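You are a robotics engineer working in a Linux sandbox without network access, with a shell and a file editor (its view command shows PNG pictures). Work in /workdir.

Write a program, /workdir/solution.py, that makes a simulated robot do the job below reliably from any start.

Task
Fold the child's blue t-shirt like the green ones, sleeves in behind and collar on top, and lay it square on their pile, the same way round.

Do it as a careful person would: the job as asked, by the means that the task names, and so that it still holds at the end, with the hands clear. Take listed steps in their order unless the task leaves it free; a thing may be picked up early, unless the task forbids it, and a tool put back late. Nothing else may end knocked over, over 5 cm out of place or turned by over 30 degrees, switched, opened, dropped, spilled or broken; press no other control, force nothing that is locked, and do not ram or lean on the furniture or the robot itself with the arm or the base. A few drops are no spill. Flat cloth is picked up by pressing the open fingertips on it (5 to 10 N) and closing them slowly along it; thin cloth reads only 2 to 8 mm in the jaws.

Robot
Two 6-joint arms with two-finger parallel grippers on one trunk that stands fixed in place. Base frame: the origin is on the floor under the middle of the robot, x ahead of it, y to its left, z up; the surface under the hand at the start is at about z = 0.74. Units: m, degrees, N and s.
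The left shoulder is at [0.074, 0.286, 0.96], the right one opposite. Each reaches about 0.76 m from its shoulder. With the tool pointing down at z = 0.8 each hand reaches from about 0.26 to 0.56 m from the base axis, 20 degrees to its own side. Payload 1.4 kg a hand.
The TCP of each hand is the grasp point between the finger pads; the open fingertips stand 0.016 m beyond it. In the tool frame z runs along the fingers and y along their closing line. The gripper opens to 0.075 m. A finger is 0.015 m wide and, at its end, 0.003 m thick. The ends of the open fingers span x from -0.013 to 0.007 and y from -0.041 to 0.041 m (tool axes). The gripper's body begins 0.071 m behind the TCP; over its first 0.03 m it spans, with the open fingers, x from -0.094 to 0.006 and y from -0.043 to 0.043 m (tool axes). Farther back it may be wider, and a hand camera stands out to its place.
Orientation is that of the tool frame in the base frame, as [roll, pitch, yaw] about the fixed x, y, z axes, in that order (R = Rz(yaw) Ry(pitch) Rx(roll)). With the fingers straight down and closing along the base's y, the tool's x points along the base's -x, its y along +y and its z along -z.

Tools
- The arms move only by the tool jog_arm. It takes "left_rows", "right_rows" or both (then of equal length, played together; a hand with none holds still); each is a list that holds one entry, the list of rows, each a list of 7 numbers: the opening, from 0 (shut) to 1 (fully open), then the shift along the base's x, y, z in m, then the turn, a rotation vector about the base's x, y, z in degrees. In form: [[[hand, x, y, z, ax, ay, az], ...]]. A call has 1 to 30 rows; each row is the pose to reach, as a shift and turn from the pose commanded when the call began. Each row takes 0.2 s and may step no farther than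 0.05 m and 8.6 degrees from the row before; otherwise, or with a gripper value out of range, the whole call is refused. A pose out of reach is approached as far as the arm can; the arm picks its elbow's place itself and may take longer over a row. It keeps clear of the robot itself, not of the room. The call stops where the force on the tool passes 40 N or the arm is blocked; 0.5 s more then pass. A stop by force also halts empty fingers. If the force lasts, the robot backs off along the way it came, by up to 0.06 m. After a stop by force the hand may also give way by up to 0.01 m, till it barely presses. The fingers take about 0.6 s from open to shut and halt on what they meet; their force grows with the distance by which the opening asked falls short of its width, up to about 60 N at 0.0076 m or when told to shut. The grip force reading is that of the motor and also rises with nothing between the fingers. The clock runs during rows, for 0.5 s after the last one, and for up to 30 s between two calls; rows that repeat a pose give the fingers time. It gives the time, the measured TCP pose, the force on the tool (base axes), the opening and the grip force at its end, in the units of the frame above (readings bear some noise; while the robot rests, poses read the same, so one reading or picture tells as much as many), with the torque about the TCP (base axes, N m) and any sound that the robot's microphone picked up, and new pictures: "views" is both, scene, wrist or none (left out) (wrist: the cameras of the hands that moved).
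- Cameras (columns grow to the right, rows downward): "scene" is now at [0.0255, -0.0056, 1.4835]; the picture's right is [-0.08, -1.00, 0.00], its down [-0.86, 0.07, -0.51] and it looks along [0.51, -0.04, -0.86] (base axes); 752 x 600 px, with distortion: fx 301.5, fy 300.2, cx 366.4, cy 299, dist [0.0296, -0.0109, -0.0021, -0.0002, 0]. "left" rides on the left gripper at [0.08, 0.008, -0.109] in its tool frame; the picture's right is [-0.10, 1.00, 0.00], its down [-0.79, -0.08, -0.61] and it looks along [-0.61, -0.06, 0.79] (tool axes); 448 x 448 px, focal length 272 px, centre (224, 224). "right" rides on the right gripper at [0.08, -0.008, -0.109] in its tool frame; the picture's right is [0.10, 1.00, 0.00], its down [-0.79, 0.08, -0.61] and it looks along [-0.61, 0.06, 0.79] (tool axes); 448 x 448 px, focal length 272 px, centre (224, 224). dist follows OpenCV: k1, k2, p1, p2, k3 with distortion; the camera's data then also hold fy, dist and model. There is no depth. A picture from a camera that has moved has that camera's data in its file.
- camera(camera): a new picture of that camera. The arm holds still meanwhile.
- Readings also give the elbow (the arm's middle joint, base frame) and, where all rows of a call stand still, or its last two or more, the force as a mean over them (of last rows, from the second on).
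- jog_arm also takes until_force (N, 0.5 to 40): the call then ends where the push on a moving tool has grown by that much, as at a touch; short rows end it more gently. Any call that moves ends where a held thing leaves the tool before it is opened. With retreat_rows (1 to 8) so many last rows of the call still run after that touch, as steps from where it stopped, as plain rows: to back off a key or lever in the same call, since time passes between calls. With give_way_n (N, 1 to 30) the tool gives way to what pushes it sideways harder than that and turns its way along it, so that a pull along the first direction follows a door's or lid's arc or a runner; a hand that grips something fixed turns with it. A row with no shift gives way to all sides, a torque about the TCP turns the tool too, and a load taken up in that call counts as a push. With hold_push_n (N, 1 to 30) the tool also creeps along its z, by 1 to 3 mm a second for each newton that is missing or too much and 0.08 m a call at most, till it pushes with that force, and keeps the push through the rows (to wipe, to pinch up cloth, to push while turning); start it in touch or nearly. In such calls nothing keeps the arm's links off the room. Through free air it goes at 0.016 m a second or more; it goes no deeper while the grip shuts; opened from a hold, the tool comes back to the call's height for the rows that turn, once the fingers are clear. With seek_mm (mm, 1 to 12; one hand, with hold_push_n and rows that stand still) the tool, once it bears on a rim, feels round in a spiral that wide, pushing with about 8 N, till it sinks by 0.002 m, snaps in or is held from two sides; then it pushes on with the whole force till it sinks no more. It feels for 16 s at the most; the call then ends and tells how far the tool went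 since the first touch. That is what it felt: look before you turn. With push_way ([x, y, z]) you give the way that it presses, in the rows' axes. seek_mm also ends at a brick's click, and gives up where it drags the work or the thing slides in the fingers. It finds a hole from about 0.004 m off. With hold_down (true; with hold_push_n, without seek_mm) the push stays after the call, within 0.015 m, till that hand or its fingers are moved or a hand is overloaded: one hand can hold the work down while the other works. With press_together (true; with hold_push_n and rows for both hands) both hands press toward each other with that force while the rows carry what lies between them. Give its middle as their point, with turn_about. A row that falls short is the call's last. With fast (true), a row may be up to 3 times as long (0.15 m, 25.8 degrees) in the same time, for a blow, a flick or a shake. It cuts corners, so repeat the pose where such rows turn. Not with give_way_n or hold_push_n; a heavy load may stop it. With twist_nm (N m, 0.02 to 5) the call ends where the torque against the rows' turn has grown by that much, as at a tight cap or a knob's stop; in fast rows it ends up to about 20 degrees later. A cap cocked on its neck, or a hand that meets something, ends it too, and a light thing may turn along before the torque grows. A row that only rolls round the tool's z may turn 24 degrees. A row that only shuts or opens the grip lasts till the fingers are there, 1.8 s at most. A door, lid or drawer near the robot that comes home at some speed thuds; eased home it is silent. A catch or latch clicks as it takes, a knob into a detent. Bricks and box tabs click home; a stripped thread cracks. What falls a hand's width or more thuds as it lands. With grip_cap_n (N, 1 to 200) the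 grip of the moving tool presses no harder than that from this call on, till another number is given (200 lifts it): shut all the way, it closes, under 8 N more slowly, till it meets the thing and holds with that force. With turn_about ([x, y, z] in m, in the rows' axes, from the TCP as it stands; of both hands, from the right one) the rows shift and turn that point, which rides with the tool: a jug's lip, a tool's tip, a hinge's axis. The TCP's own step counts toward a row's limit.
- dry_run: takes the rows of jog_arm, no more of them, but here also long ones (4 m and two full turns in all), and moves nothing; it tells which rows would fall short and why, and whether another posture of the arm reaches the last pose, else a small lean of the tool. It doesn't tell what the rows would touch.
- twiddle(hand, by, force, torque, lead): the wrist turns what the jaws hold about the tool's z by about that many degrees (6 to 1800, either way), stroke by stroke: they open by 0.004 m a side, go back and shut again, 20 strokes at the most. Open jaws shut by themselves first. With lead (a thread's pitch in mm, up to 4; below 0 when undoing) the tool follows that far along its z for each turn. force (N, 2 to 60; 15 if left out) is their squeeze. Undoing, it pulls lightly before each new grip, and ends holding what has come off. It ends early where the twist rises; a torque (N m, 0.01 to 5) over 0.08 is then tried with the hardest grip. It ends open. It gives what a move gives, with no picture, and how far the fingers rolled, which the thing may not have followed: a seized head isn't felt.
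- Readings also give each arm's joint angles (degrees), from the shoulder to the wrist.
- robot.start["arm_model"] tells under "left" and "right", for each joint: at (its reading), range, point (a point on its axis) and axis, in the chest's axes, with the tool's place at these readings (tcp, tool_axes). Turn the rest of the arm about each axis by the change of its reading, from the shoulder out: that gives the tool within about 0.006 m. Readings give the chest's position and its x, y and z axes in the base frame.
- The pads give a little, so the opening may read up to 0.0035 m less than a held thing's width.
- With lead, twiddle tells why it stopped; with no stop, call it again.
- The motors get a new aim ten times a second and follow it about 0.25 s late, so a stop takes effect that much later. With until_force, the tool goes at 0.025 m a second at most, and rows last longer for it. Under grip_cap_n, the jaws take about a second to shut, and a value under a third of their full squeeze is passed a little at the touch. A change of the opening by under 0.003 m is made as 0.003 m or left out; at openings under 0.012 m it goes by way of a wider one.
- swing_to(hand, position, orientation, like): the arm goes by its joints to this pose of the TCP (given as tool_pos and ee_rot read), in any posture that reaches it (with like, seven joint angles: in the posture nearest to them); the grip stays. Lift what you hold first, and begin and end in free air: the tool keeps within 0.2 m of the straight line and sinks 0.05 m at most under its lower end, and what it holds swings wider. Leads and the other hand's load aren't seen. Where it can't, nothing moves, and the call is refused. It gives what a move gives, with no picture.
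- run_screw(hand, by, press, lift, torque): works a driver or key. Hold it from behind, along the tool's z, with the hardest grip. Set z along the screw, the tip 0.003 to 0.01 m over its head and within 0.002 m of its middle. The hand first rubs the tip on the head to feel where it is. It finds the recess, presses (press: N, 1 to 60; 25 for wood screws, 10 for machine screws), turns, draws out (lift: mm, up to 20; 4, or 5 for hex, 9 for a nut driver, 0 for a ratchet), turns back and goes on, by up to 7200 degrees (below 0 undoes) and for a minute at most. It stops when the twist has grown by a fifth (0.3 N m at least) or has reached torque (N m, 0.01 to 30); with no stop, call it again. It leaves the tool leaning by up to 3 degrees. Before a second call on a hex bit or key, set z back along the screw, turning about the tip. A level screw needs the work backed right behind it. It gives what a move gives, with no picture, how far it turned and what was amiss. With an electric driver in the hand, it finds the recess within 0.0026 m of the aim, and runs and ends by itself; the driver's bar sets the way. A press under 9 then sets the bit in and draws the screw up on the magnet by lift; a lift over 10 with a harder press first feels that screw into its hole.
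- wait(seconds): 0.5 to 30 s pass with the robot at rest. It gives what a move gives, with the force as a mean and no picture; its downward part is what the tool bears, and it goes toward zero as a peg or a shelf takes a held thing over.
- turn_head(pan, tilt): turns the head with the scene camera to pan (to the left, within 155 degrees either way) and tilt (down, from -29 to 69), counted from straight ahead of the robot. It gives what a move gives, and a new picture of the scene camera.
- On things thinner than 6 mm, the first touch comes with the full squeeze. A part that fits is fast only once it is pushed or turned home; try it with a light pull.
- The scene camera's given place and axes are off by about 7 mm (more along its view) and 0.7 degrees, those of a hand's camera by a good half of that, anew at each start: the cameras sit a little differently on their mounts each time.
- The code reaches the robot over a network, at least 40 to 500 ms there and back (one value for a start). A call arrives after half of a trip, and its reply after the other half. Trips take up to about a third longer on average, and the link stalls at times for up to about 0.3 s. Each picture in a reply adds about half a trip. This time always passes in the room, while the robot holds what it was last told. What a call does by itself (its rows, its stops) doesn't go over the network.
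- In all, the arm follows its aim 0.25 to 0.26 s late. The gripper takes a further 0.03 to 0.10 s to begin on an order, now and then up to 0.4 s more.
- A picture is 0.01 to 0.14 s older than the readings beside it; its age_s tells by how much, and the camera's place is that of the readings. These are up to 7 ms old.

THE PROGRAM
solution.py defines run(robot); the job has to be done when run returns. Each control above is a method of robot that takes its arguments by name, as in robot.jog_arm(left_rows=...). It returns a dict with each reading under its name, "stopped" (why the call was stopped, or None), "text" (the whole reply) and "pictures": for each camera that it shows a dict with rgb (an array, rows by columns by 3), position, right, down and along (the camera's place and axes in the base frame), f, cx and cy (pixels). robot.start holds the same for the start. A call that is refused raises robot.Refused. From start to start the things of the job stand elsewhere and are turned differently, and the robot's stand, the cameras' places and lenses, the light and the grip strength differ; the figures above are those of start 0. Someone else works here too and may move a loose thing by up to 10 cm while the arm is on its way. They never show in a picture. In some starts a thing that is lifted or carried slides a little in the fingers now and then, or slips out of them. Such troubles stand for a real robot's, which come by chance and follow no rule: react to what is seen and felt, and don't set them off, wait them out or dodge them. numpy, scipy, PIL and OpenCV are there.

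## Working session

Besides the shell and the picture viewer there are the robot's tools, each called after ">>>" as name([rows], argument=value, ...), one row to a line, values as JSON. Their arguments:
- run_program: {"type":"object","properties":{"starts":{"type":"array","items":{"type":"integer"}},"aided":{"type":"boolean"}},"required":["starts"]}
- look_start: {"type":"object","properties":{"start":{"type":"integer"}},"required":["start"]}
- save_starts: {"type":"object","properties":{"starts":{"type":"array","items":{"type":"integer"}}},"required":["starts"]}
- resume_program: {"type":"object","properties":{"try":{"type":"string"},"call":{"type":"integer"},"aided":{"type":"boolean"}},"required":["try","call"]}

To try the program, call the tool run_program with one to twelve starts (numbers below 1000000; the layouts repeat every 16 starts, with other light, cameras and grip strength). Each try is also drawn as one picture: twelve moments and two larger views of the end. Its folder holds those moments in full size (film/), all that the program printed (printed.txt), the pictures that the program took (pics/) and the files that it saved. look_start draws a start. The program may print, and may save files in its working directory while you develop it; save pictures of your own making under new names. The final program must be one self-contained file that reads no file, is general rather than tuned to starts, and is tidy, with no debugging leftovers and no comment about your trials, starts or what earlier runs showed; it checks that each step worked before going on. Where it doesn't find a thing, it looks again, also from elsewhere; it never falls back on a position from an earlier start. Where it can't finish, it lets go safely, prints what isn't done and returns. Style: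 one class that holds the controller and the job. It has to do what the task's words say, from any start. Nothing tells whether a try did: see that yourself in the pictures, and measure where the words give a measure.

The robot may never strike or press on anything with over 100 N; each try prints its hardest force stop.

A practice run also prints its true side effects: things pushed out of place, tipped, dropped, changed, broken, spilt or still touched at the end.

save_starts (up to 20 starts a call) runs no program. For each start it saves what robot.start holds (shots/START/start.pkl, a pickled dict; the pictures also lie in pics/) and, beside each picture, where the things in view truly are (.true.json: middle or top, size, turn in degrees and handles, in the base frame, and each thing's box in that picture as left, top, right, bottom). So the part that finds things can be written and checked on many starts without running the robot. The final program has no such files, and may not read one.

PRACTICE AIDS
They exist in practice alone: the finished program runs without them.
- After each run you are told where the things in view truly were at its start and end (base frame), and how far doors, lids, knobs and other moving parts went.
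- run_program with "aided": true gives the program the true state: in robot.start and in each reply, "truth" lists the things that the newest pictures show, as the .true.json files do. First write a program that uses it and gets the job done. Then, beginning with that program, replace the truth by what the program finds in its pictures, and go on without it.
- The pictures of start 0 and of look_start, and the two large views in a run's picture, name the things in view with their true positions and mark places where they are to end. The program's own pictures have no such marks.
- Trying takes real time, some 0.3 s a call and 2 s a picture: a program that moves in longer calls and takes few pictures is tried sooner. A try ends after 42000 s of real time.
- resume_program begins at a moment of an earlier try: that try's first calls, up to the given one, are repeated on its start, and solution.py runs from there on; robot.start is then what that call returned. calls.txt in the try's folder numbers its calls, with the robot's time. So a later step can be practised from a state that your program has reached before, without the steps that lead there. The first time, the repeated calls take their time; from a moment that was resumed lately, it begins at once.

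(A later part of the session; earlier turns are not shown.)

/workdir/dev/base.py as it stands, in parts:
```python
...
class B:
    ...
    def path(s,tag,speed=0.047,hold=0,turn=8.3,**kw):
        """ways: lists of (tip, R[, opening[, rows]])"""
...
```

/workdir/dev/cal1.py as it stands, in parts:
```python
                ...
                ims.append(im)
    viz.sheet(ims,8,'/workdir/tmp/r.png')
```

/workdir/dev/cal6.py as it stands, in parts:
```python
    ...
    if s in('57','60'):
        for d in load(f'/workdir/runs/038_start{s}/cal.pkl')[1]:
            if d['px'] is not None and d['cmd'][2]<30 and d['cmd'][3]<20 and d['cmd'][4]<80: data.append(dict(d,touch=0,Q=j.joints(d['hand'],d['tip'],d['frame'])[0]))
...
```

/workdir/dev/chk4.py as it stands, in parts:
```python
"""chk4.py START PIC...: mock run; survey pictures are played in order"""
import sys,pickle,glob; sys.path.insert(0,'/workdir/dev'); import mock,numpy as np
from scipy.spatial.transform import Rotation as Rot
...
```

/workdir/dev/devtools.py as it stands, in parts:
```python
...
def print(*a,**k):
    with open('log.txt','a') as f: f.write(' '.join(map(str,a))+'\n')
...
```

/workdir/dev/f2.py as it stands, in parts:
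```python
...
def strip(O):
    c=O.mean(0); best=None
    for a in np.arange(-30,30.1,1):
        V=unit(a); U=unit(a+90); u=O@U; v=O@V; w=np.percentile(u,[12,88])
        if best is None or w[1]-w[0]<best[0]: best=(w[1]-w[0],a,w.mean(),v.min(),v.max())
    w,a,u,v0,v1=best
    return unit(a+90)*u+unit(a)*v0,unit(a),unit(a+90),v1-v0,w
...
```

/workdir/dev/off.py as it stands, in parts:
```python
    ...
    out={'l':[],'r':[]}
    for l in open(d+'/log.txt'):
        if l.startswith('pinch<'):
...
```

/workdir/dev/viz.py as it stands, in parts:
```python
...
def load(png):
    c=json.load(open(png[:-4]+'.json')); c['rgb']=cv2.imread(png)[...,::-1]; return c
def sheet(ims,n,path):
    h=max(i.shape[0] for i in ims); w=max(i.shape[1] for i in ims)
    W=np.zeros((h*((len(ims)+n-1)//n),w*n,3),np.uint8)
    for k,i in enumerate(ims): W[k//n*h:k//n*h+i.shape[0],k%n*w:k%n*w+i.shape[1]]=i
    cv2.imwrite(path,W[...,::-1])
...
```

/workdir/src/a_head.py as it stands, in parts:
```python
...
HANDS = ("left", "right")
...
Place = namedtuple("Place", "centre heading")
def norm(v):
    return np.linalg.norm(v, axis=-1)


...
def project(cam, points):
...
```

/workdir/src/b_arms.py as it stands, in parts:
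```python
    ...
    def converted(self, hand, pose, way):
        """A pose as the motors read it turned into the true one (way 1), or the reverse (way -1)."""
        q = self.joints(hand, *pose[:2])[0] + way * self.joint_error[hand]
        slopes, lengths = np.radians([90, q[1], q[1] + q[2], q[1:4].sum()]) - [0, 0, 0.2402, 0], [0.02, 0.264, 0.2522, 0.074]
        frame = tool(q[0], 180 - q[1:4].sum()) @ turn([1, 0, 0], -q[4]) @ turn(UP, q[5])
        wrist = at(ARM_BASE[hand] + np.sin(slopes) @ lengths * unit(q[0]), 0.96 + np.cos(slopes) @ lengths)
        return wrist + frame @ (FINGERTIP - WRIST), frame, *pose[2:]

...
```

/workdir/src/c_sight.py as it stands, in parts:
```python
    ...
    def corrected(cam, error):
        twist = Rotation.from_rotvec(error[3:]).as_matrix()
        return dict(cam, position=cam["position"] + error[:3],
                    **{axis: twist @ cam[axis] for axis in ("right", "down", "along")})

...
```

>>> run_program(starts=[57,54,58,59,60,51,48,50,52,49,53,55], aided=true)

```text
start 57: the program ran to its end; ended at 129 s after 80 calls; force stops 0; side effects: none; picture: runs/039_start57/film.png
truly, at the start (base frame, m): blue t-shirt middle [0.454, -0.022, 0.766], its own corners (two of the hem, then the upper outer ends) [[0.472, -0.027, 0.741], [0.432, 0.027, 0.741], [0.407, 0.06, 0.745], [0.527, -0.089, 0.741]], the middle of its top edge [0.442, 0.092, 0.741], 24% lying open; folded green t-shirt middle [0.462, -0.37, 0.771], turned -86.0 degrees; folded green t-shirt middle [0.462, -0.365, 0.75], turned -89.0 degrees
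truly, at the end (base frame, m): blue t-shirt middle [0.454, -0.022, 0.766], its own corners (two of the hem, then the upper outer ends) [[0.472, -0.027, 0.741], [0.432, 0.027, 0.741], [0.407, 0.06, 0.745], [0.527, -0.089, 0.741]], the middle of its top edge [0.442, 0.092, 0.741], 24% lying open; folded green t-shirt middle [0.462, -0.37, 0.771], turned -86.0 degrees; folded green t-shirt middle [0.462, -0.365, 0.75], turned -89.0 degrees

start 54: the program ran to its end; ended at 126 s after 77 calls; force stops 0; side effects: none; picture: runs/039_start54/film.png
truly, at the start (base frame, m): blue t-shirt middle [0.497, -0.086, 0.766], its own corners (two of the hem, then the upper outer ends) [[0.516, -0.085, 0.741], [0.461, -0.046, 0.741], [0.427, -0.022, 0.745], [0.588, -0.126, 0.741]], the middle of its top edge [0.45, 0.019, 0.741], 24% lying open; folded green t-shirt middle [0.505, -0.413, 0.771], turned -108.0 degrees; folded green t-shirt middle [0.503, -0.409, 0.75], turned -110.0 degrees
truly, at the end (base frame, m): blue t-shirt middle [0.497, -0.086, 0.766], its own corners (two of the hem, then the upper outer ends) [[0.516, -0.085, 0.741], [0.461, -0.046, 0.741], [0.427, -0.022, 0.745], [0.588, -0.126, 0.741]], the middle of its top edge [0.45, 0.019, 0.741], 24% lying open; folded green t-shirt middle [0.505, -0.413, 0.771], turned -108.0 degrees; folded green t-shirt middle [0.503, -0.409, 0.75], turned -110.0 degrees

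start 58: the program ran to its end; ended at 109 s after 77 calls; force stops 0; side effects: none; picture: runs/039_start58/film.png
truly, at the start (base frame, m): blue t-shirt middle [0.413, -0.151, 0.766], its own corners (two of the hem, then the upper outer ends) [[0.43, -0.157, 0.741], [0.395, -0.1, 0.741], [0.373, -0.065, 0.745], [0.48, -0.224, 0.741]], the middle of its top edge [0.41, -0.036, 0.741], 24% lying open; folded green t-shirt middle [0.451, -0.463, 0.771], turned -85.0 degrees; folded green t-shirt middle [0.451, -0.457, 0.75], turned -87.0 degrees
truly, at the end (base frame, m): blue t-shirt middle [0.413, -0.151, 0.766], its own corners (two of the hem, then the upper outer ends) [[0.43, -0.157, 0.741], [0.395, -0.1, 0.741], [0.373, -0.065, 0.745], [0.48, -0.224, 0.741]], the middle of its top edge [0.41, -0.036, 0.741], 24% lying open; folded green t-shirt middle [0.451, -0.463, 0.771], turned -85.0 degrees; folded green t-shirt middle [0.451, -0.457, 0.75], turned -87.0 degrees

start 59: the program ran to its end; ended at 113 s after 77 calls; force stops 0; side effects: none; picture: runs/039_start59/film.png
truly, at the start (base frame, m): blue t-shirt middle [0.527, -0.16, 0.766], its own corners (two of the hem, then the upper outer ends) [[0.546, -0.164, 0.741], [0.504, -0.112, 0.741], [0.478, -0.079, 0.745], [0.603, -0.224, 0.741]], the middle of its top edge [0.511, -0.046, 0.741], 24% lying open; folded green t-shirt middle [0.421, -0.469, 0.771], turned -88.0 degrees; folded green t-shirt middle [0.419, -0.465, 0.75], turned -90.0 degrees
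truly, at the end (base frame, m): blue t-shirt middle [0.527, -0.16, 0.766], its own corners (two of the hem, then the upper outer ends) [[0.546, -0.164, 0.741], [0.504, -0.112, 0.741], [0.478, -0.079, 0.745], [0.603, -0.224, 0.741]], the middle of its top edge [0.511, -0.046, 0.741], 24% lying open; folded green t-shirt middle [0.421, -0.469, 0.771], turned -88.0 degrees; folded green t-shirt middle [0.419, -0.465, 0.75], turned -90.0 degrees

start 60: the program ran to its end; ended at 118 s after 77 calls; force stops 0; side effects: none; picture: runs/039_start60/film.png
truly, at the start (base frame, m): blue t-shirt middle [0.433, -0.046, 0.766], its own corners (two of the hem, then the upper outer ends) [[0.452, -0.049, 0.741], [0.407, 0.0, 0.741], [0.378, 0.031, 0.745], [0.513, -0.105, 0.741]], the middle of its top edge [0.409, 0.066, 0.741], 24% lying open; folded green t-shirt middle [0.536, -0.441, 0.771], turned -117.0 degrees; folded green t-shirt middle [0.534, -0.432, 0.75], turned -120.0 degrees
truly, at the end (base frame, m): blue t-shirt middle [0.433, -0.046, 0.766], its own corners (two of the hem, then the upper outer ends) [[0.452, -0.049, 0.741], [0.407, 0.0, 0.741], [0.378, 0.031, 0.745], [0.513, -0.105, 0.741]], the middle of its top edge [0.409, 0.066, 0.741], 24% lying open; folded green t-shirt middle [0.536, -0.441, 0.771], turned -117.0 degrees; folded green t-shirt middle [0.534, -0.432, 0.75], turned -120.0 degrees

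start 51: the program ran to its end; ended at 102 s after 74 calls; force stops 0; side effects: none; picture: runs/039_start51/film.png
truly, at the start (base frame, m): blue t-shirt middle [0.488, 0.094, 0.766], its own corners (two of the hem, then the upper outer ends) [[0.507, 0.095, 0.741], [0.452, 0.134, 0.741], [0.418, 0.158, 0.745], [0.579, 0.054, 0.741]], the middle of its top edge [0.441, 0.199, 0.741], 24% lying open; folded green t-shirt middle [0.537, -0.32, 0.771], turned -96.0 degrees; folded green t-shirt middle [0.536, -0.322, 0.75], turned -98.0 degrees
truly, at the end (base frame, m): blue t-shirt middle [0.488, 0.094, 0.766], its own corners (two of the hem, then the upper outer ends) [[0.507, 0.095, 0.741], [0.452, 0.134, 0.741], [0.418, 0.158, 0.745], [0.579, 0.054, 0.741]], the middle of its top edge [0.441, 0.199, 0.741], 24% lying open

start 48: the program ran to its end; ended at 115 s after 80 calls; force stops 0; side effects: none; picture: runs/039_start48/film.png
truly, at the start (base frame, m): blue t-shirt middle [0.461, -0.023, 0.766], its own corners (two of the hem, then the upper outer ends) [[0.478, -0.031, 0.741], [0.449, 0.029, 0.741], [0.431, 0.067, 0.745], [0.52, -0.102, 0.741]], the middle of its top edge [0.471, 0.092, 0.741], 24% lying open; folded green t-shirt middle [0.497, -0.509, 0.771], turned -76.0 degrees; folded green t-shirt middle [0.496, -0.5, 0.75], turned -78.0 degrees
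truly, at the end (base frame, m): blue t-shirt middle [0.461, -0.023, 0.766], its own corners (two of the hem, then the upper outer ends) [[0.478, -0.031, 0.741], [0.449, 0.029, 0.741], [0.431, 0.067, 0.745], [0.52, -0.102, 0.741]], the middle of its top edge [0.471, 0.092, 0.741], 24% lying open; folded green t-shirt middle [0.497, -0.509, 0.771], turned -76.0 degrees; folded green t-shirt middle [0.496, -0.5, 0.75], turned -78.0 degrees

start 50: the program ran to its end; ended at 125 s after 77 calls; force stops 0; side effects: none; picture: runs/039_start50/film.png
truly, at the start (base frame, m): blue t-shirt middle [0.554, -0.13, 0.766], its own corners (two of the hem, then the upper outer ends) [[0.568, -0.143, 0.741], [0.559, -0.077, 0.741], [0.553, -0.035, 0.745], [0.586, -0.224, 0.741]], the middle of its top edge [0.599, -0.024, 0.741], 24% lying open; folded green t-shirt middle [0.497, -0.482, 0.771], turned -81.0 degrees; folded green t-shirt middle [0.497, -0.474, 0.75], turned -84.0 degrees
truly, at the end (base frame, m): blue t-shirt middle [0.554, -0.13, 0.766], its own corners (two of the hem, then the upper outer ends) [[0.568, -0.143, 0.741], [0.559, -0.077, 0.741], [0.553, -0.035, 0.745], [0.586, -0.224, 0.741]], the middle of its top edge [0.599, -0.024, 0.741], 24% lying open; folded green t-shirt middle [0.497, -0.482, 0.771], turned -81.0 degrees; folded green t-shirt middle [0.497, -0.474, 0.75], turned -84.0 degrees

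start 52: the program ran to its end; ended at 123 s after 72 calls; force stops 0; side effects: none; picture: runs/039_start52/film.png
truly, at the start (base frame, m): blue t-shirt middle [0.497, 0.095, 0.766], its own corners (two of the hem, then the upper outer ends) [[0.516, 0.095, 0.741], [0.462, 0.136, 0.741], [0.429, 0.161, 0.745], [0.586, 0.051, 0.741]], the middle of its top edge [0.453, 0.201, 0.741], 24% lying open; folded green t-shirt middle [0.49, -0.297, 0.771], turned -93.0 degrees; folded green t-shirt middle [0.488, -0.296, 0.75], turned -96.0 degrees
truly, at the end (base frame, m): blue t-shirt middle [0.497, 0.095, 0.766], its own corners (two of the hem, then the upper outer ends) [[0.516, 0.095, 0.741], [0.462, 0.136, 0.741], [0.429, 0.161, 0.745], [0.586, 0.051, 0.741]], the middle of its top edge [0.453, 0.201, 0.741], 24% lying open; folded green t-shirt middle [0.49, -0.297, 0.771], turned -93.0 degrees

start 49: the program ran to its end; ended at 105 s after 66 calls; force stops 0; side effects: none; picture: runs/039_start49/film.png
truly, at the start (base frame, m): blue t-shirt middle [0.412, -0.279, 0.766], its own corners (two of the hem, then the upper outer ends) [[0.421, -0.296, 0.741], [0.435, -0.23, 0.741], [0.443, -0.189, 0.745], [0.412, -0.378, 0.741]], the middle of its top edge [0.49, -0.194, 0.741], 24% lying open; folded green t-shirt middle [0.137, -0.625, 0.771], turned -134.0 degrees; folded green t-shirt middle [0.138, -0.622, 0.75], turned -137.0 degrees
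truly, at the end (base frame, m): blue t-shirt middle [0.412, -0.279, 0.766], its own corners (two of the hem, then the upper outer ends) [[0.421, -0.296, 0.741], [0.435, -0.23, 0.741], [0.443, -0.189, 0.745], [0.412, -0.378, 0.741]], the middle of its top edge [0.49, -0.194, 0.741], 24% lying open; folded green t-shirt middle [0.137, -0.625, 0.771], turned -134.0 degrees; folded green t-shirt middle [0.138, -0.622, 0.75], turned -137.0 degrees

start 53: the program ran to its end; ended at 73 s after 63 calls; force stops 0; side effects: none; picture: runs/039_start53/film.png
truly, at the start (base frame, m): blue t-shirt middle [0.461, 0.237, 0.766], its own corners (two of the hem, then the upper outer ends) [[0.477, 0.247, 0.741], [0.411, 0.257, 0.741], [0.369, 0.263, 0.745], [0.56, 0.242, 0.741]], the middle of its top edge [0.372, 0.31, 0.741], 24% lying open; folded green t-shirt middle [0.667, -0.056, 0.771], turned -16.0 degrees
truly, at the end (base frame, m): blue t-shirt middle [0.461, 0.237, 0.766], its own corners (two of the hem, then the upper outer ends) [[0.477, 0.247, 0.741], [0.411, 0.257, 0.741], [0.369, 0.263, 0.745], [0.56, 0.242, 0.741]], the middle of its top edge [0.372, 0.31, 0.741], 24% lying open

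start 55: the program ran to its end; ended at 139 s after 80 calls; force stops 0; side effects: none; picture: runs/039_start55/film.png
truly, at the start (base frame, m): blue t-shirt middle [0.445, -0.035, 0.766], its own corners (two of the hem, then the upper outer ends) [[0.462, -0.044, 0.741], [0.435, 0.018, 0.741], [0.417, 0.056, 0.745], [0.503, -0.116, 0.741]], the middle of its top edge [0.458, 0.079, 0.741], 24% lying open; folded green t-shirt middle [0.48, -0.357, 0.771], turned -86.0 degrees; folded green t-shirt middle [0.481, -0.352, 0.75], turned -89.0 degrees
truly, at the end (base frame, m): blue t-shirt middle [0.445, -0.035, 0.766], its own corners (two of the hem, then the upper outer ends) [[0.462, -0.044, 0.741], [0.435, 0.018, 0.741], [0.417, 0.056, 0.745], [0.503, -0.116, 0.741]], the middle of its top edge [0.458, 0.079, 0.741], 24% lying open; folded green t-shirt middle [0.48, -0.357, 0.771], turned -86.0 degrees; folded green t-shirt middle [0.481, -0.352, 0.75], turned -89.0 degrees
```

```bash
cd /workdir; cat > dev/cal7.py <<'EOF'
import sys,glob; sys.path.insert(0,'/workdir/dev'); from lib import *
ims=[]
for D in sorted(glob.glob('/workdir/runs/039_*')):
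    empty,data,ce,je=load(D+'/cal.pkl'); j.joint_error=je; cam=j.corrected(empty,ce); print(D[-2:],np.round(ce*1000).astype(int),je['left'].round(1),je['right'].round(1)); R={h:[] for h in HANDS}
    for d in data:
        t,f=j.converted(d['hand'],(d['tip'],d['frame']),1); e=norm(project(cam,t+f@d['found'][0])-d['found'][1]) if d['found'] else 99; R[d['hand']].append(round(float(e),1))
        if e>2.5:
            im=cv2.resize(d['crop'][10:70,10:70],None,fx=4,fy=4,interpolation=cv2.INTER_CUBIC); P=lambda u:tuple(((np.array(u)-d['o']-10+0.5)*4).astype(int).tolist())
            cv2.drawMarker(im,P(project(empty,d['tip'])),(255,255,0),0,8); cv2.drawMarker(im,P(project(cam,t)),(0,255,0),0,8)
            if d['found']: cv2.circle(im,P(d['found'][1]),2,(255,0,0),-1)
            cv2.putText(im,D[-2:],(3,12),0,.42,(255,0,0),1); ims.append(im)
    print('  ',*R.values()); print('  ',' '.join(l.strip()[5:].replace('Place(centre=array','').replace('heading=np.float64','')[:44] for l in open(D+'/log.txt') if l.startswith(('TOUCH','PILE'))))
if ims: viz.sheet(ims,8,'/workdir/tmp/r.png')
EOF
python dev/cal7.py
```

```text
48 [  5  -1   1  -4   6 -11] [ 0.5 -0.  -0.1 -0.4  0.3 -2.6] [-0.7  0.9 -1.4  2.2 -0.   5.5]
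   [1.0, 0.4, 9.7, 1.5, 1.2, 5.9, 0.9, 10.7, 0.8, 4.6] [2.2, 0.9, 7.6, 1.5, 2.4, 4.9, 0.7, 6.0, 0.8, 0.6]
   ([ 0.499, -0.511]), (16.753452858987373))  left [0.69  0.145] [-3. -0.  8.]  left [0.36 0.23] [-6.  1. -1.]  left [0.32 0.08] [-3.  3.  3.]  right [ 0.36 -0.23] [-6. -1. -1.]  right [ 0.32 -0.08] [-3. -2.  4.]
49 [ 3 -8 -1 -2  5 27] [ 0.9  0.4 -0.5  1.3  1.1 -5.1] [ 0.7  0.  -0.3 -1.1 -2.3  1.3]
   [1.8, 0.9, 14.2, 0.7, 0.9, 12.6, 1.5, 1.4, 0.1, 0.7] [0.3, 0.2, 8.4, 2.4, 0.2, 7.9, 0.6, 8.4, 1.0, 6.5]
   ([ 0.151, -0.632]), (20.83902825070527))
50 [ 0  2 -1 -4  5 -8] [-0.1  0.   0.1  0.7  2.1 -4.5] [-0.2 -0.5  1.  -0.6  0.5 -8. ]
   [1.1, 0.7, 14.5, 0.8, 0.5, 13.9, 0.7, 4.4, 0.1, 0.7] [1.4, 0.4, 8.8, 2.6, 0.8, 6.1, 5.1, 0.3, 0.5]
   ([ 0.502, -0.493]), (8.145575300025143))  left [0.69  0.145] [-3.  2.  6.]  left [0.36 0.23] [-6.  2. -1.]  left [0.32 0.08] [-4.  2.  4.]  right [ 0.36 -0.23] [-4. -1. -1.]  right [ 0.32 -0.08] [-2. -1.  7.]
51 [ -6  -2   8 -10   2 -15] [-0.5  0.5 -1.   0.4  1.8  2.1] [-0.4  0.7 -0.9  1.8 -0.   3.8]
   [1.3, 1.5, 4.2, 0.8, 0.5, 7.7, 1.6, 2.6, 0.6] [1.0, 0.6, 13.0, 0.4, 1.6, 11.1, 1.4, 2.3, 1.0, 0.5]
   ([ 0.539, -0.32 ]), (-6.208745059120929))  left [0.36 0.23] [-6.  2. -1.]  right [ 0.69  -0.145] [-3. -1.  8.]  right [ 0.36 -0.23] [-6. -0. -0.]  right [ 0.32 -0.08] [-3. -2.  5.]
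52 [-3  0 -2  4 11 16] [-0.2  0.1 -0.1  0.1  2.1 -3.3] [ 0.3 -0.3  0.4 -0.7 -2.8  6.7]
   [2.4, 0.3, 13.6, 0.6, 0.7, 12.0, 1.2, 2.8, 0.1] [0.1, 0.6, 15.5, 1.7, 0.1, 13.9, 0.7, 7.2, 0.5, 4.2]
   ([ 0.498, -0.3  ]), (-2.9627584411474572))  left [0.36 0.23] [-6.  2. -1.]  left [0.32 0.08] [-4.  3.  4.]  right [ 0.69  -0.145] [-3. -2.  6.]
53 [-1 -2  3 -3  6 -4] [ 0.5  1.2 -2.2  1.8 -0.1  3.5] [ 0.5 -0.1  0.1 -0.7 -1.   2.3]
   [0.6, 1.7, 6.5, 1.0, 0.9, 8.0, 1.9, 2.8, 0.4, 0.6] [0.6, 0.3, 11.1, 0.8, 0.8, 1.6, 1.2, 4.6, 0.5]
   ([ 0.676, -0.05 ]), (73.76602386270514))
54 [-3 -3  6 18  0  1] [ 0.8  0.9 -1.3  2.5  1.1 -2.8] [ 0.1  0.2 -0.6 -0.2 -0.6  2.1]
   [1.3, 1.0, 13.0, 0.4, 1.7, 10.8, 1.7, 0.7, 1.1, 0.6] [0.8, 1.0, 7.3, 1.9, 1.1, 5.9, 1.2, 7.0, 0.6]
   ([ 0.514, -0.411]), (-16.188799821756675))  left [0.69  0.145] [-2.  0. 10.]  left [0.36 0.23] [-7.  2. -1.]  left [0.32 0.08] [-2.  1.  4.]  right [ 0.36 -0.23] [-5. -2. -0.]  right [ 0.32 -0.08] [-5. -3.  2.]
55 [ 4  2  3 -3  1  7] [-0.1  0.4 -0.9 -0.1  1.3 -6.2] [-1.5  0.5 -0.9  0.7  0.9  7.1]
   [0.9, 0.1, 11.5, 1.7, 0.8, 9.7, 1.0, 7.2, 0.4, 4.5] [0.6, 1.1, 8.6, 1.1, 1.3, 1.5, 0.6, 8.8, 0.4, 4.1]
   ([ 0.485, -0.359]), (1.664183810710682))  left [0.69  0.145] [-3.  2.  6.]  left [0.36 0.23] [-5.  1. -0.]  left [0.32 0.08] [-4.  3.  3.]  right [ 0.36 -0.23] [-6. -2. -1.]  right [ 0.32 -0.08] [-4. -2.  3.]
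57 [-17  13   1 -19   7 -13] [-0.3 -1.1  1.7 -2.3  1.4  0.7] [-0.4  3.8 -5.2  9.1 -1.4  1.4]
   [0.4, 0.7, 9.8, 1.9, 0.5, 10.7, 0.4, 5.8, 0.4, 0.8] [0.8, 1.2, 5.5, 3.1, 1.2, 16.3, 0.6, 0.6, 1.2, 0.6]
   ([ 0.459, -0.38 ]), (0.8983825567781594))  left [0.69  0.145] [-3.  2.  9.]  left [0.36 0.23] [-6.  2. -1.]  left [0.32 0.08] [-3.  3.  3.]  right [ 0.36 -0.23] [-6. -2. -1.]  right [ 0.32 -0.08] [-4. -3.  1.]
58 [-7 -1  7  4  4  9] [ 0.5  1.3 -1.9  3.4  0.  -1. ] [ 0.3 -0.   0.1  0.1 -1.5  1.9]
   [2.3, 1.1, 10.6, 0.7, 1.9, 8.0, 1.9, 0.8, 0.6, 1.0] [0.7, 0.3, 16.2, 1.0, 0.4, 8.7, 0.6, 2.9, 0.3, 2.2]
   ([ 0.455, -0.464]), (2.471411056491945))  left [0.69  0.145] [-3. -0.  8.]  left [0.36 0.23] [-6.  1. -0.]  left [0.32 0.08] [-1.  3.  6.]  right [ 0.69  -0.145] [-3. -1.  7.]
59 [ 1  0  4 -4  1  1] [-0.2  0.1 -0.3  0.1  2.3 -8.9] [-1.1  0.8 -1.2  2.2  0.3  4. ]
   [1.0, 0.3, 12.3, 2.0, 0.9, 8.8, 0.9, 5.3, 0.5, 3.5] [1.2, 0.8, 11.9, 1.0, 1.0, 6.7, 0.9, 1.9, 0.4]
   ([ 0.419, -0.472]), (1.9113143191830773))  left [0.69  0.145] [-4.  2.  4.]  left [0.36 0.23] [-6.  1. -1.]  left [0.32 0.08] [-6.  4.  2.]  right [ 0.36 -0.23] [-4. -2. -1.]  right [ 0.32 -0.08] [-4. -2.  4.]
60 [-3 -8  6  2  5 -3] [ 0.7  0.3 -0.5  0.8 -3.  13.6] [ 0.4 -0.   0.  -0.5 -1.5  0.8]
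   [3.3, 2.0, 1.6, 3.2, 1.4, 1.6, 8.9, 0.7, 0.8, 2.0] [0.9, 0.9, 7.0, 3.1, 1.0, 8.4, 1.5, 5.9, 0.4, 1.7]
   ([ 0.541, -0.443]), (-27.820692745271344))  left [0.69  0.145] [-2.  4. 12.]  left [0.36 0.23] [-4.  1. -0.]  left [0.32 0.08] [0. 1. 9.]  right [ 0.36 -0.23] [-6. -1. -1.]
```

```bash
cd /workdir && ls && wc -l src/*.py && cat src/a_head.py src/b_arms.py
```

```text
dev
pics
runs
shots
solution.py
src
src_033
src_034
src_035
start0
tmp
  120 src/a_head.py
  249 src/b_arms.py
  206 src/c_sight.py
  144 src/d_fit.py
  149 src/e_spread.py
  127 src/f_fold.py
  153 src/g_pile.py
   65 src/h_job.py
 1213 total
"""Folds the blue t-shirt and lays it on the pile of green ones."""
import itertools
import math
import re
from collections import namedtuple

import cv2
import numpy as np
from scipy.ndimage import map_coordinates
from scipy.optimize import least_squares
from scipy.spatial.transform import Rotation

HANDS = ("left", "right")
SIDE = {"left": 1, "right": -1}
OTHER = {"left": "right", "right": "left"}
ARM_BASE = {"left": np.array([0.06, 0.3]), "right": np.array([0.06, -0.3])}
TABLE = 0.74
PILE_TOP = TABLE + 0.042
UP = np.array([0.0, 0.0, 1.0])
FINGERTIP = np.array([-0.003, 0.0, 0.016])
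WRIST = np.array([-0.044, 0.0, -0.1663])
JAW = 0.075
# Balls (tool frame, radius) that cover fingers, gripper body, wrist and hand camera.
HAND_BALLS = np.array([
    [-0.004, 0, 0.004, 0.018], [-0.02, 0, -0.04, 0.04], [-0.044, 0, -0.085, 0.06],
    [-0.044, 0, -0.13, 0.035], [-0.044, 0, -0.166, 0.04], [0.085, 0, -0.112, 0.022],
    [0.04, 0, -0.12, 0.012]])

# The shirt lying flat, as (toward the hem, across). One half: neck point, sleeve top, sleeve bottom, armpit, hem corner.
HALF_PATTERN = np.array([[-0.21, 0.05], [-0.122, 0.236], [-0.038, 0.197], [-0.045, 0.152], [0.213, 0.15]])
PATTERN = np.r_[HALF_PATTERN, HALF_PATTERN[::-1] * [1, -1], [[-0.195, 0]]]
NECK, SLEEVE, CUFF, ARMPIT, HEM = ([k, 9 - k] for k in range(5))
FOLD_COST = 0.12
HANG = 1.19
# Length and width of a folded shirt, and how far from the middle the sides are folded to give that width.
FOLDED = np.array([0.229, 0.189])
SLEEVE_FOLD = 0.097
HEM_FOLD = 0.089
VIEWS = [(0, 58), (-25, 62), (25, 62), (0, 45)]
# Postures of the left hand, like those of the work, that are shown to the camera: x, y, heading and lean.
POSTURES = [(0.48, 0.45, 10, 0), (0.34, 0.24, -10, 0), (0.3, 0.08, -115, 30), (0.4, 0.0, -40, 0), (0.5, 0.08, -90, 30),
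            (0.69, 0.08, -85, 35), (0.66, 0.25, -60, 50), (0.66, 0.2, 60, 35), (0.53, 0.22, 10, 0), (0.42, 0.22, 50, 25)]
TURNS = 8
ATTEMPTS = 3

# The middle of a folded shirt and the bearing of its collar.
Place = namedtuple("Place", "centre heading")


def norm(v):
    return np.linalg.norm(v, axis=-1)


def unit(degrees):
    return np.array([math.cos(math.radians(degrees)), math.sin(math.radians(degrees))])


def axes(heading):
    """Columns along and across the heading."""
    return np.c_[unit(heading), unit(heading + 90)]


def bearing(v):
    return math.degrees(math.atan2(v[1], v[0]))


def wrap(degrees, period=360):
    return (degrees + period / 2) % period - period / 2


def at(p, z):
    return np.array([p[0], p[1], z])


def turn(axis, degrees):
    return cv2.Rodrigues(np.multiply(axis, math.radians(degrees)))[0]


def tool(heading=0.0, lean=0.0):
    """Fingers down, leant toward the heading and closing across it."""
    return turn(UP, heading) @ turn([0, 1, 0], -lean) @ np.diag([-1.0, 1, -1])


def project(cam, points):
    d = np.asarray(points, float) - cam["position"]
    z = np.maximum(d @ np.array(cam["along"]), 1e-3)
    x, y = d @ np.array(cam["right"]) / z, d @ np.array(cam["down"]) / z
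    if "dist" in cam:
        k1, k2, p1, p2, k3 = cam["dist"]
        r2 = np.minimum(x * x + y * y, 4)
        g = 1 + k1 * r2 + k2 * r2 ** 2 + k3 * r2 ** 3
        x, y = (x * g + 2 * p1 * x * y + p2 * (r2 + 2 * x * x),
                y * g + p1 * (r2 + 2 * y * y) + 2 * p2 * x * y)
    return np.stack([cam["cx"] + cam["f"] * x, cam["cy"] + cam.get("fy", cam["f"]) * y], -1)


def on_plane(cam, pixels, z):
    lens = np.array([[cam["f"], 0, cam["cx"]], [0, cam.get("fy", cam["f"]), cam["cy"]], [0, 0, 1.0]])
    xy = cv2.undistortPoints(np.asarray(pixels, float).reshape(-1, 1, 2), lens,
                             np.array(cam.get("dist", np.zeros(5)), float)).reshape(-1, 2)
    ray = xy[:, :1] * cam["right"] + xy[:, 1:] * cam["down"] + cam["along"]
    length = (z - cam["position"][2]) / np.minimum(ray[:, 2], -0.05)
    return (cam["position"] + ray * length[:, None])[:, :2]


class ShirtFolder:
    """Controller and job."""

    def __init__(self, robot):
        self.robot = robot
        self.reading = robot.start
        self.opening = {hand: 1.0 for hand in HANDS}
        self.joint_error = {hand: np.zeros(6) for hand in HANDS}
        self.camera_error = np.zeros(6)
        self.aim = {hand: self.pose(hand) for hand in HANDS}
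        self.table = self.pile = self.home = self.cam = None
        self.origin, self.heading = None, 0.0
        self.released = {hand: np.zeros(2) for hand in HANDS}
        self.random = np.random.default_rng(0)

    # ---------------------------------------------------------------- arm model

    @staticmethod
    def azimuth(hand, p):
        return bearing(np.asarray(p)[:2] - ARM_BASE[hand])

    @staticmethod
    def joints(hand, tip, frame):
        """The six joint angles for a fingertip pose, and how far the arm is stretched."""
        x, y, z = (tip + frame @ (WRIST - FINGERTIP) - at(ARM_BASE[hand], 0.96)).tolist()
        swing = math.atan2(y, x)
        c, s = math.cos(swing), math.sin(swing)
        out, across, up = (np.array([[c, s, 0], [-s, c, 0], [0, 0, 1]]) @ frame).tolist()
        yaw, pitch = math.asin(max(-1, min(1, across[2]))), math.atan2(out[2], -up[2])
        c, s = math.cos(pitch), math.sin(pitch)
        roll = math.atan2(c * out[1] + s * up[1], -c * out[0] - s * up[0])
        r, h = math.hypot(x, y) - 0.02 - 0.074 * s, z + 0.074 * c
        stretch, upper, fore = math.hypot(r, h), 0.264, 0.2522
        d, line = max(0.05, min(stretch, upper + fore - 1e-6)), math.atan2(r, h)
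        shoulder = line - math.acos((upper ** 2 + d * d - fore ** 2) / (2 * upper * d))
        elbow = line + math.acos((fore ** 2 + d * d - upper ** 2) / (2 * fore * d)) + 0.2402 - shoulder
        return np.degrees([swing, shoulder, elbow, math.pi - pitch - shoulder - elbow, yaw, roll]), stretch

    def converted(self, hand, pose, way):
        """A pose as the motors read it turned into the true one (way 1), or the reverse (way -1)."""
        q = self.joints(hand, *pose[:2])[0] + way * self.joint_error[hand]
        slopes, lengths = np.radians([90, q[1], q[1] + q[2], q[1:4].sum()]) - [0, 0, 0.2402, 0], [0.02, 0.264, 0.2522, 0.074]
        frame = tool(q[0], 180 - q[1:4].sum()) @ turn([1, 0, 0], -q[4]) @ turn(UP, q[5])
        wrist = at(ARM_BASE[hand] + np.sin(slopes) @ lengths * unit(q[0]), 0.96 + np.cos(slopes) @ lengths)
        return wrist + frame @ (FINGERTIP - WRIST), frame, *pose[2:]

    def slack(self, hand, tip, frame):
        """About how many degrees a pose lies inside the arm's limits."""
        q, stretch = self.joints(hand, tip, frame)
        q, longest = q - self.joint_error[hand], 0.512 - 0.0007 * max(self.joint_error[hand][2], 0)
        return min((longest - stretch) * 500, 140 - abs(q[0]), 118 - q[1], q[1] + 88, 170 - q[2],
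                   88 - abs(q[3]), 80 - abs(q[4]), 118 - abs(q[5]))

    def leant(self, hand, tip, frame, margin=4, heading=None):
        """The frame, leant (outward, or toward a heading) no more than it takes to reach the tip."""
        axis = at(unit((self.azimuth(hand, tip) if heading is None else heading) - 90), 0)
        best, most = frame, -np.inf
        for lean in sorted(range(-60, 111, 2), key=lambda a: abs(a - 0.1)):
            candidate = turn(axis, lean) @ frame
            slack = self.slack(hand, tip, candidate)
            if slack >= margin:
                return candidate
            if slack > most:
                best, most = candidate, slack
        return best

    def balls(self, hand, tip, frame):
        """Balls that cover the hand and the arm."""
        q, _ = self.joints(hand, tip, frame)
        out = at(unit(q[0]), 0)

        def link(degrees):
            return out * np.sin(np.radians(degrees)) + UP * np.cos(np.radians(degrees))

        shoulder = at(ARM_BASE[hand], 0.96) + 0.02 * out
        elbow = shoulder + 0.264 * link(q[1])
        crook = elbow + 0.06 * link(q[1] + q[2] - 90)
        wrist = crook + 0.245 * link(q[1] + q[2])
        centres = tip + (HAND_BALLS[:, :3] - FINGERTIP) @ frame.T
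        arm = [(centres[4] + 0.045 * link(q[1:4].sum() - 90), 0.04), (wrist, 0.048), (elbow, 0.05),
               ((elbow + shoulder) / 2, 0.04)] + [(wrist + (crook - wrist) * k / 4, 0.04) for k in (1, 2, 3, 4)]
        return np.r_[np.c_[centres, HAND_BALLS[:, 3]], [[*centre, radius] for centre, radius in arm]]

    def clearance(self, poses):
        """The least room between the arms, the robot's mounting plate and the table."""
        left, right = (self.balls(hand, *poses.get(hand, self.aim[hand])[:2]) for hand in HANDS)
        both = np.r_[left[1:9], right[1:9]]
        arms = (norm(left[:, None, :3] - right[None, :, :3]) - left[:, None, 3] - right[None, :, 3]).min()
        plate = norm(np.maximum(np.abs(both[:, :3] - [0, 0, 0.87]) - [0.15, 0.41, 0.015], 0)) - both[:, 3]
        rear = np.r_[left[4:9], right[4:9]]
        return min(arms - 0.02, plate.min(), (rear[:, 2] - rear[:, 3]).min() - TABLE)

    # ---------------------------------------------------------------- moving

    def pose(self, hand):
        """Where the fingertips truly are, and the tool's frame."""
        frame = Rotation.from_euler("xyz", self.reading[hand + "_ee_rot"], degrees=True).as_matrix()
        return self.converted(hand, (self.reading[hand + "_tool_pos"] + frame @ FINGERTIP, frame), 1)

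    def tip(self, hand):
        return self.pose(hand)[0]

    def holds(self, hand):
        return self.opening[hand] == 0 and 0.0008 < self.reading[hand + "_gripper_width"] < 0.025

    def between(self, hand, a, b, share):
        """A pose on the way from a to b; big turns go round the way that the wrist can."""
        change = Rotation.from_matrix(b[1] @ a[1].T).as_rotvec(degrees=True)
        if norm(change) > 90:
            ends = [self.joints(hand, *pose[:2])[0][5] for pose in (a, b)]
            middle = self.joints(hand, (a[0] + b[0]) / 2, turn(change, 0.5) @ a[1])[0][5]
            if abs(middle - np.mean(ends)) > 100:
                change *= 1 - 360 / norm(change)
        return a[0] + (b[0] - a[0]) * share, turn(change, share) @ a[1], b[2]

    def rows(self, ways, step=0.044):
        """Cuts ways, lists of (tip, frame[, opening[, rows]]) for each hand, into reachable rows."""
        def count(a, b, shift, degrees):
            change = np.degrees(Rotation.from_matrix(b[1] @ a[1].T).magnitude())
            return math.ceil(max(norm(b[0] - a[0] - (b[1] - a[1]) @ FINGERTIP) / shift, change / degrees, 1))

        def split(a, b):
            if all(count(self.converted(hand, a[hand], -1), self.converted(hand, b[hand], -1), 0.0495, 8.5) == 1
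                   for hand in ways):
                return [b]
            middle = {hand: self.between(hand, a[hand], b[hand], 0.5) for hand in ways}
            return split(a, middle) + split(middle, b)

        rows = [{hand: (*self.aim[hand], self.opening[hand]) for hand in ways}]
        for stage in zip(*ways.values()):
            start, goal, least = rows[-1], {}, 1
            for hand, (tip, frame, *more) in zip(ways, stage):
                opening = more[0] if more and more[0] is not None else start[hand][2]
                goal[hand] = (np.asarray(tip, float), self.leant(hand, tip, frame, 2), opening)
                least = max([least] + more[1:])
            n = max([least] + [count(start[hand], goal[hand], step, 8) for hand in ways])
            for k in range(1, n + 1):
                row = {}
                for hand in ways:
                    tip, frame, opening = self.between(hand, start[hand], goal[hand], k / n)
                    row[hand] = (tip, self.leant(hand, tip, frame, 1), opening)
                rows += split(rows[-1], row)
        return rows[1:]

    def orders(self, rows):
        """The rows as the robot takes them."""
        orders = {}
        for hand in rows[0]:
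            (tip0, frame0), table, last = self.converted(hand, self.aim[hand], -1), [], np.zeros(3)
            for tip, frame, opening in (self.converted(hand, row[hand], -1) for row in rows):
                change = Rotation.from_matrix(frame @ frame0.T).as_rotvec(degrees=True)
                last = change * (1 - 360 / norm(change)) if norm(change - last) > 180 else change
                table.append([float(opening), *(tip - tip0 - (frame - frame0) @ FINGERTIP).tolist(), *last.tolist()])
            orders[hand + "_rows"] = [table]
        return orders

    def move(self, ways, step=0.044):
        """Plays the ways, less than half a turn in each call; tells whether the arms got through them."""
        rows = self.rows(ways, step)
        while rows:
            batch = list(itertools.takewhile(
                lambda row: all(np.trace(row[hand][1] @ self.aim[hand][1].T) > -0.9 for hand in row), rows[:30]))
            orders, rows = self.orders(batch), rows[len(batch):]
            for hand, (tip, frame, opening) in batch[-1].items():
                self.aim[hand], self.opening[hand] = (tip, frame), opening
            self.reading = self.robot.jog_arm(**orders)
            short = re.search(r"out of reach.*?row (\d+)", self.reading["text"])
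            if self.reading["stopped"] or short and int(short[1]) < len(batch):
                for hand in ways:
                    self.aim[hand] = self.pose(hand)
                    if (width := self.reading[hand + "_gripper_width"]) > 0.012:
                        self.opening[hand] = min(1.0, width / JAW)
                return False
        return True

    @staticmethod
    def rest_pose(hand):
        return np.array([0.2, 0.55 * SIDE[hand], 0.98]), tool(60 * SIDE[hand], 10)

    def way_to_rest(self, hand, tip, frame):
        high = max(tip[2] + 0.01, 0.87)
        middle, turned, _ = self.between(hand, (at(tip, high), frame, 0), (*self.rest_pose(hand), 0), 0.5)
        middle[0] = max(middle[0], 0.32)
        return [(at(tip, high), frame), (middle, turned), self.rest_pose(hand)]

    def rest(self, *hands):
        """Takes the hands up and out of the scene camera's view, one by one if they are in each other's way."""
        for group in [hands] + [[hand] for hand in hands] * 2:
            group = [hand for hand in group if norm(self.aim[hand][0] - self.rest_pose(hand)[0]) > 0.03]
            if group:
                self.move({hand: self.way_to_rest(hand, *self.aim[hand]) for hand in group})
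        for hand in hands:
            if norm(self.tip(hand) - self.aim[hand][0]) > 0.006:
                self.aim[hand] = self.pose(hand)

    def is_free(self, ways):
        """Whether the arms can follow the ways without meeting the table, the robot or each other."""
        rows = self.rows(ways)
        if any(self.clearance(row) < -0.01 or min(self.slack(hand, *row[hand][:2]) for hand in row) < -1
               for row in rows):
            return False
        stride = math.ceil(len(rows) / 29)
        sample = rows[stride - 1:-1:stride] + rows[-1:]
        try:
            return "fall short" not in self.robot.dry_run(**self.orders(sample))["text"]
        except self.robot.Refused:
            return False

    def grips(self, hand, p, closing, heading):
        """Poses that pinch at p with level fingertips, with their costs, best first.

        The jaws should close along the first bearing, and the hand should have the heading.
        """
        tip, found = at(p, TABLE), []
        for way, lean in itertools.product(self.azimuth(hand, p) + np.arange(-110, 111, 10), (0, 24)):
            frame = self.leant(hand, tip + 0.02 * UP, tool(way, lean), 5, way)
            camera = tip + frame @ (HAND_BALLS[5, :3] - FINGERTIP)
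            if self.slack(hand, tip, frame) > 2 and camera[2] - HAND_BALLS[5, 3] > TABLE + 0.003:
                cost = abs(wrap(way + 90 - closing, 180)) + 0.3 * abs(wrap(way - heading)) + 40 * (1 + frame[2, 2])
                found.append((cost, (tip, frame)))
        return sorted(found, key=lambda grip: grip[0])

    def way_to(self, hand, tip, frame, opening):
        near, turned, _ = self.between(hand, (*self.aim[hand], opening), (tip, frame, opening), 0.8)
        middle, halfway, _ = self.between(hand, (*self.aim[hand], opening), (tip, frame, opening), 0.45)
        high = max(0.89, tip[2] + 0.1)
        return [(np.maximum(middle, [0.32, -1, high]), halfway, opening), (np.maximum(near, [0.28, -1, high]), turned),
                (tip + 0.07 * UP, frame), (tip + 0.02 * UP, frame)]

    def pressed(self, hand, tip, push):
        """Where to aim so that the soft arm presses on the tip's place with about that force."""
        depth = push * norm(tip[:2] - ARM_BASE[hand]) / 170
        return tip - at(unit(self.azimuth(hand, tip)), 0) * (0.65 * depth + 0.004) + UP * (0.003 - depth)

    def can_pinch(self, poses, then):
        """Whether the hands can pinch at the poses and go on along their ways."""
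        return self.is_free({hand: self.way_to(hand, tip, frame, 0.5) + [(self.pressed(hand, tip, 5), frame, None, 3)]
                             + then[hand] for hand, (tip, frame) in poses.items()})

    def pinch(self, poses, opening=0.5, push=5.0):
        """Presses the open fingertips on the cloth and shuts them slowly along it; tells whether all hands hold."""
        ways = {hand: self.way_to(hand, tip, frame, opening) for hand, (tip, frame) in poses.items()}
        if not self.move(ways) or self.has_moved(self.blue):
            return False
        for hand, (tip, frame) in poses.items():
            widths = [opening] * 2 + [opening * max(k, 0) / 6 for k in range(6, -2, -1)]
            ways[hand] = [(self.pressed(hand, tip, 0), frame)] + [
                (self.pressed(hand, tip, push) + 0.0025 * UP * (k % 2), frame, width) for k, width in enumerate(widths)]
        return self.move(ways) and all(map(self.holds, poses))

    def carry(self, ways, step=0.044):
        """Moves what the hands hold; tells whether they got through with it."""
        return self.move(ways, step) and all(map(self.holds, ways))

    def let_go(self, sweeps, opening=0.22):
        """Opens a little, strokes the cloth's edge flat along each hand's sweep and goes to rest."""
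        ways = {}
        for hand, sweep in sweeps.items():
            tip, frame = self.aim[hand]
            end = tip + at(sweep, 0.002)
            ways[hand] = [(tip, frame, opening, 2), (end, frame, None, 2)] + self.way_to_rest(hand, end, frame)
            self.released[hand] = tip[:2]
        self.move(ways)
        self.rest(*sweeps)
```

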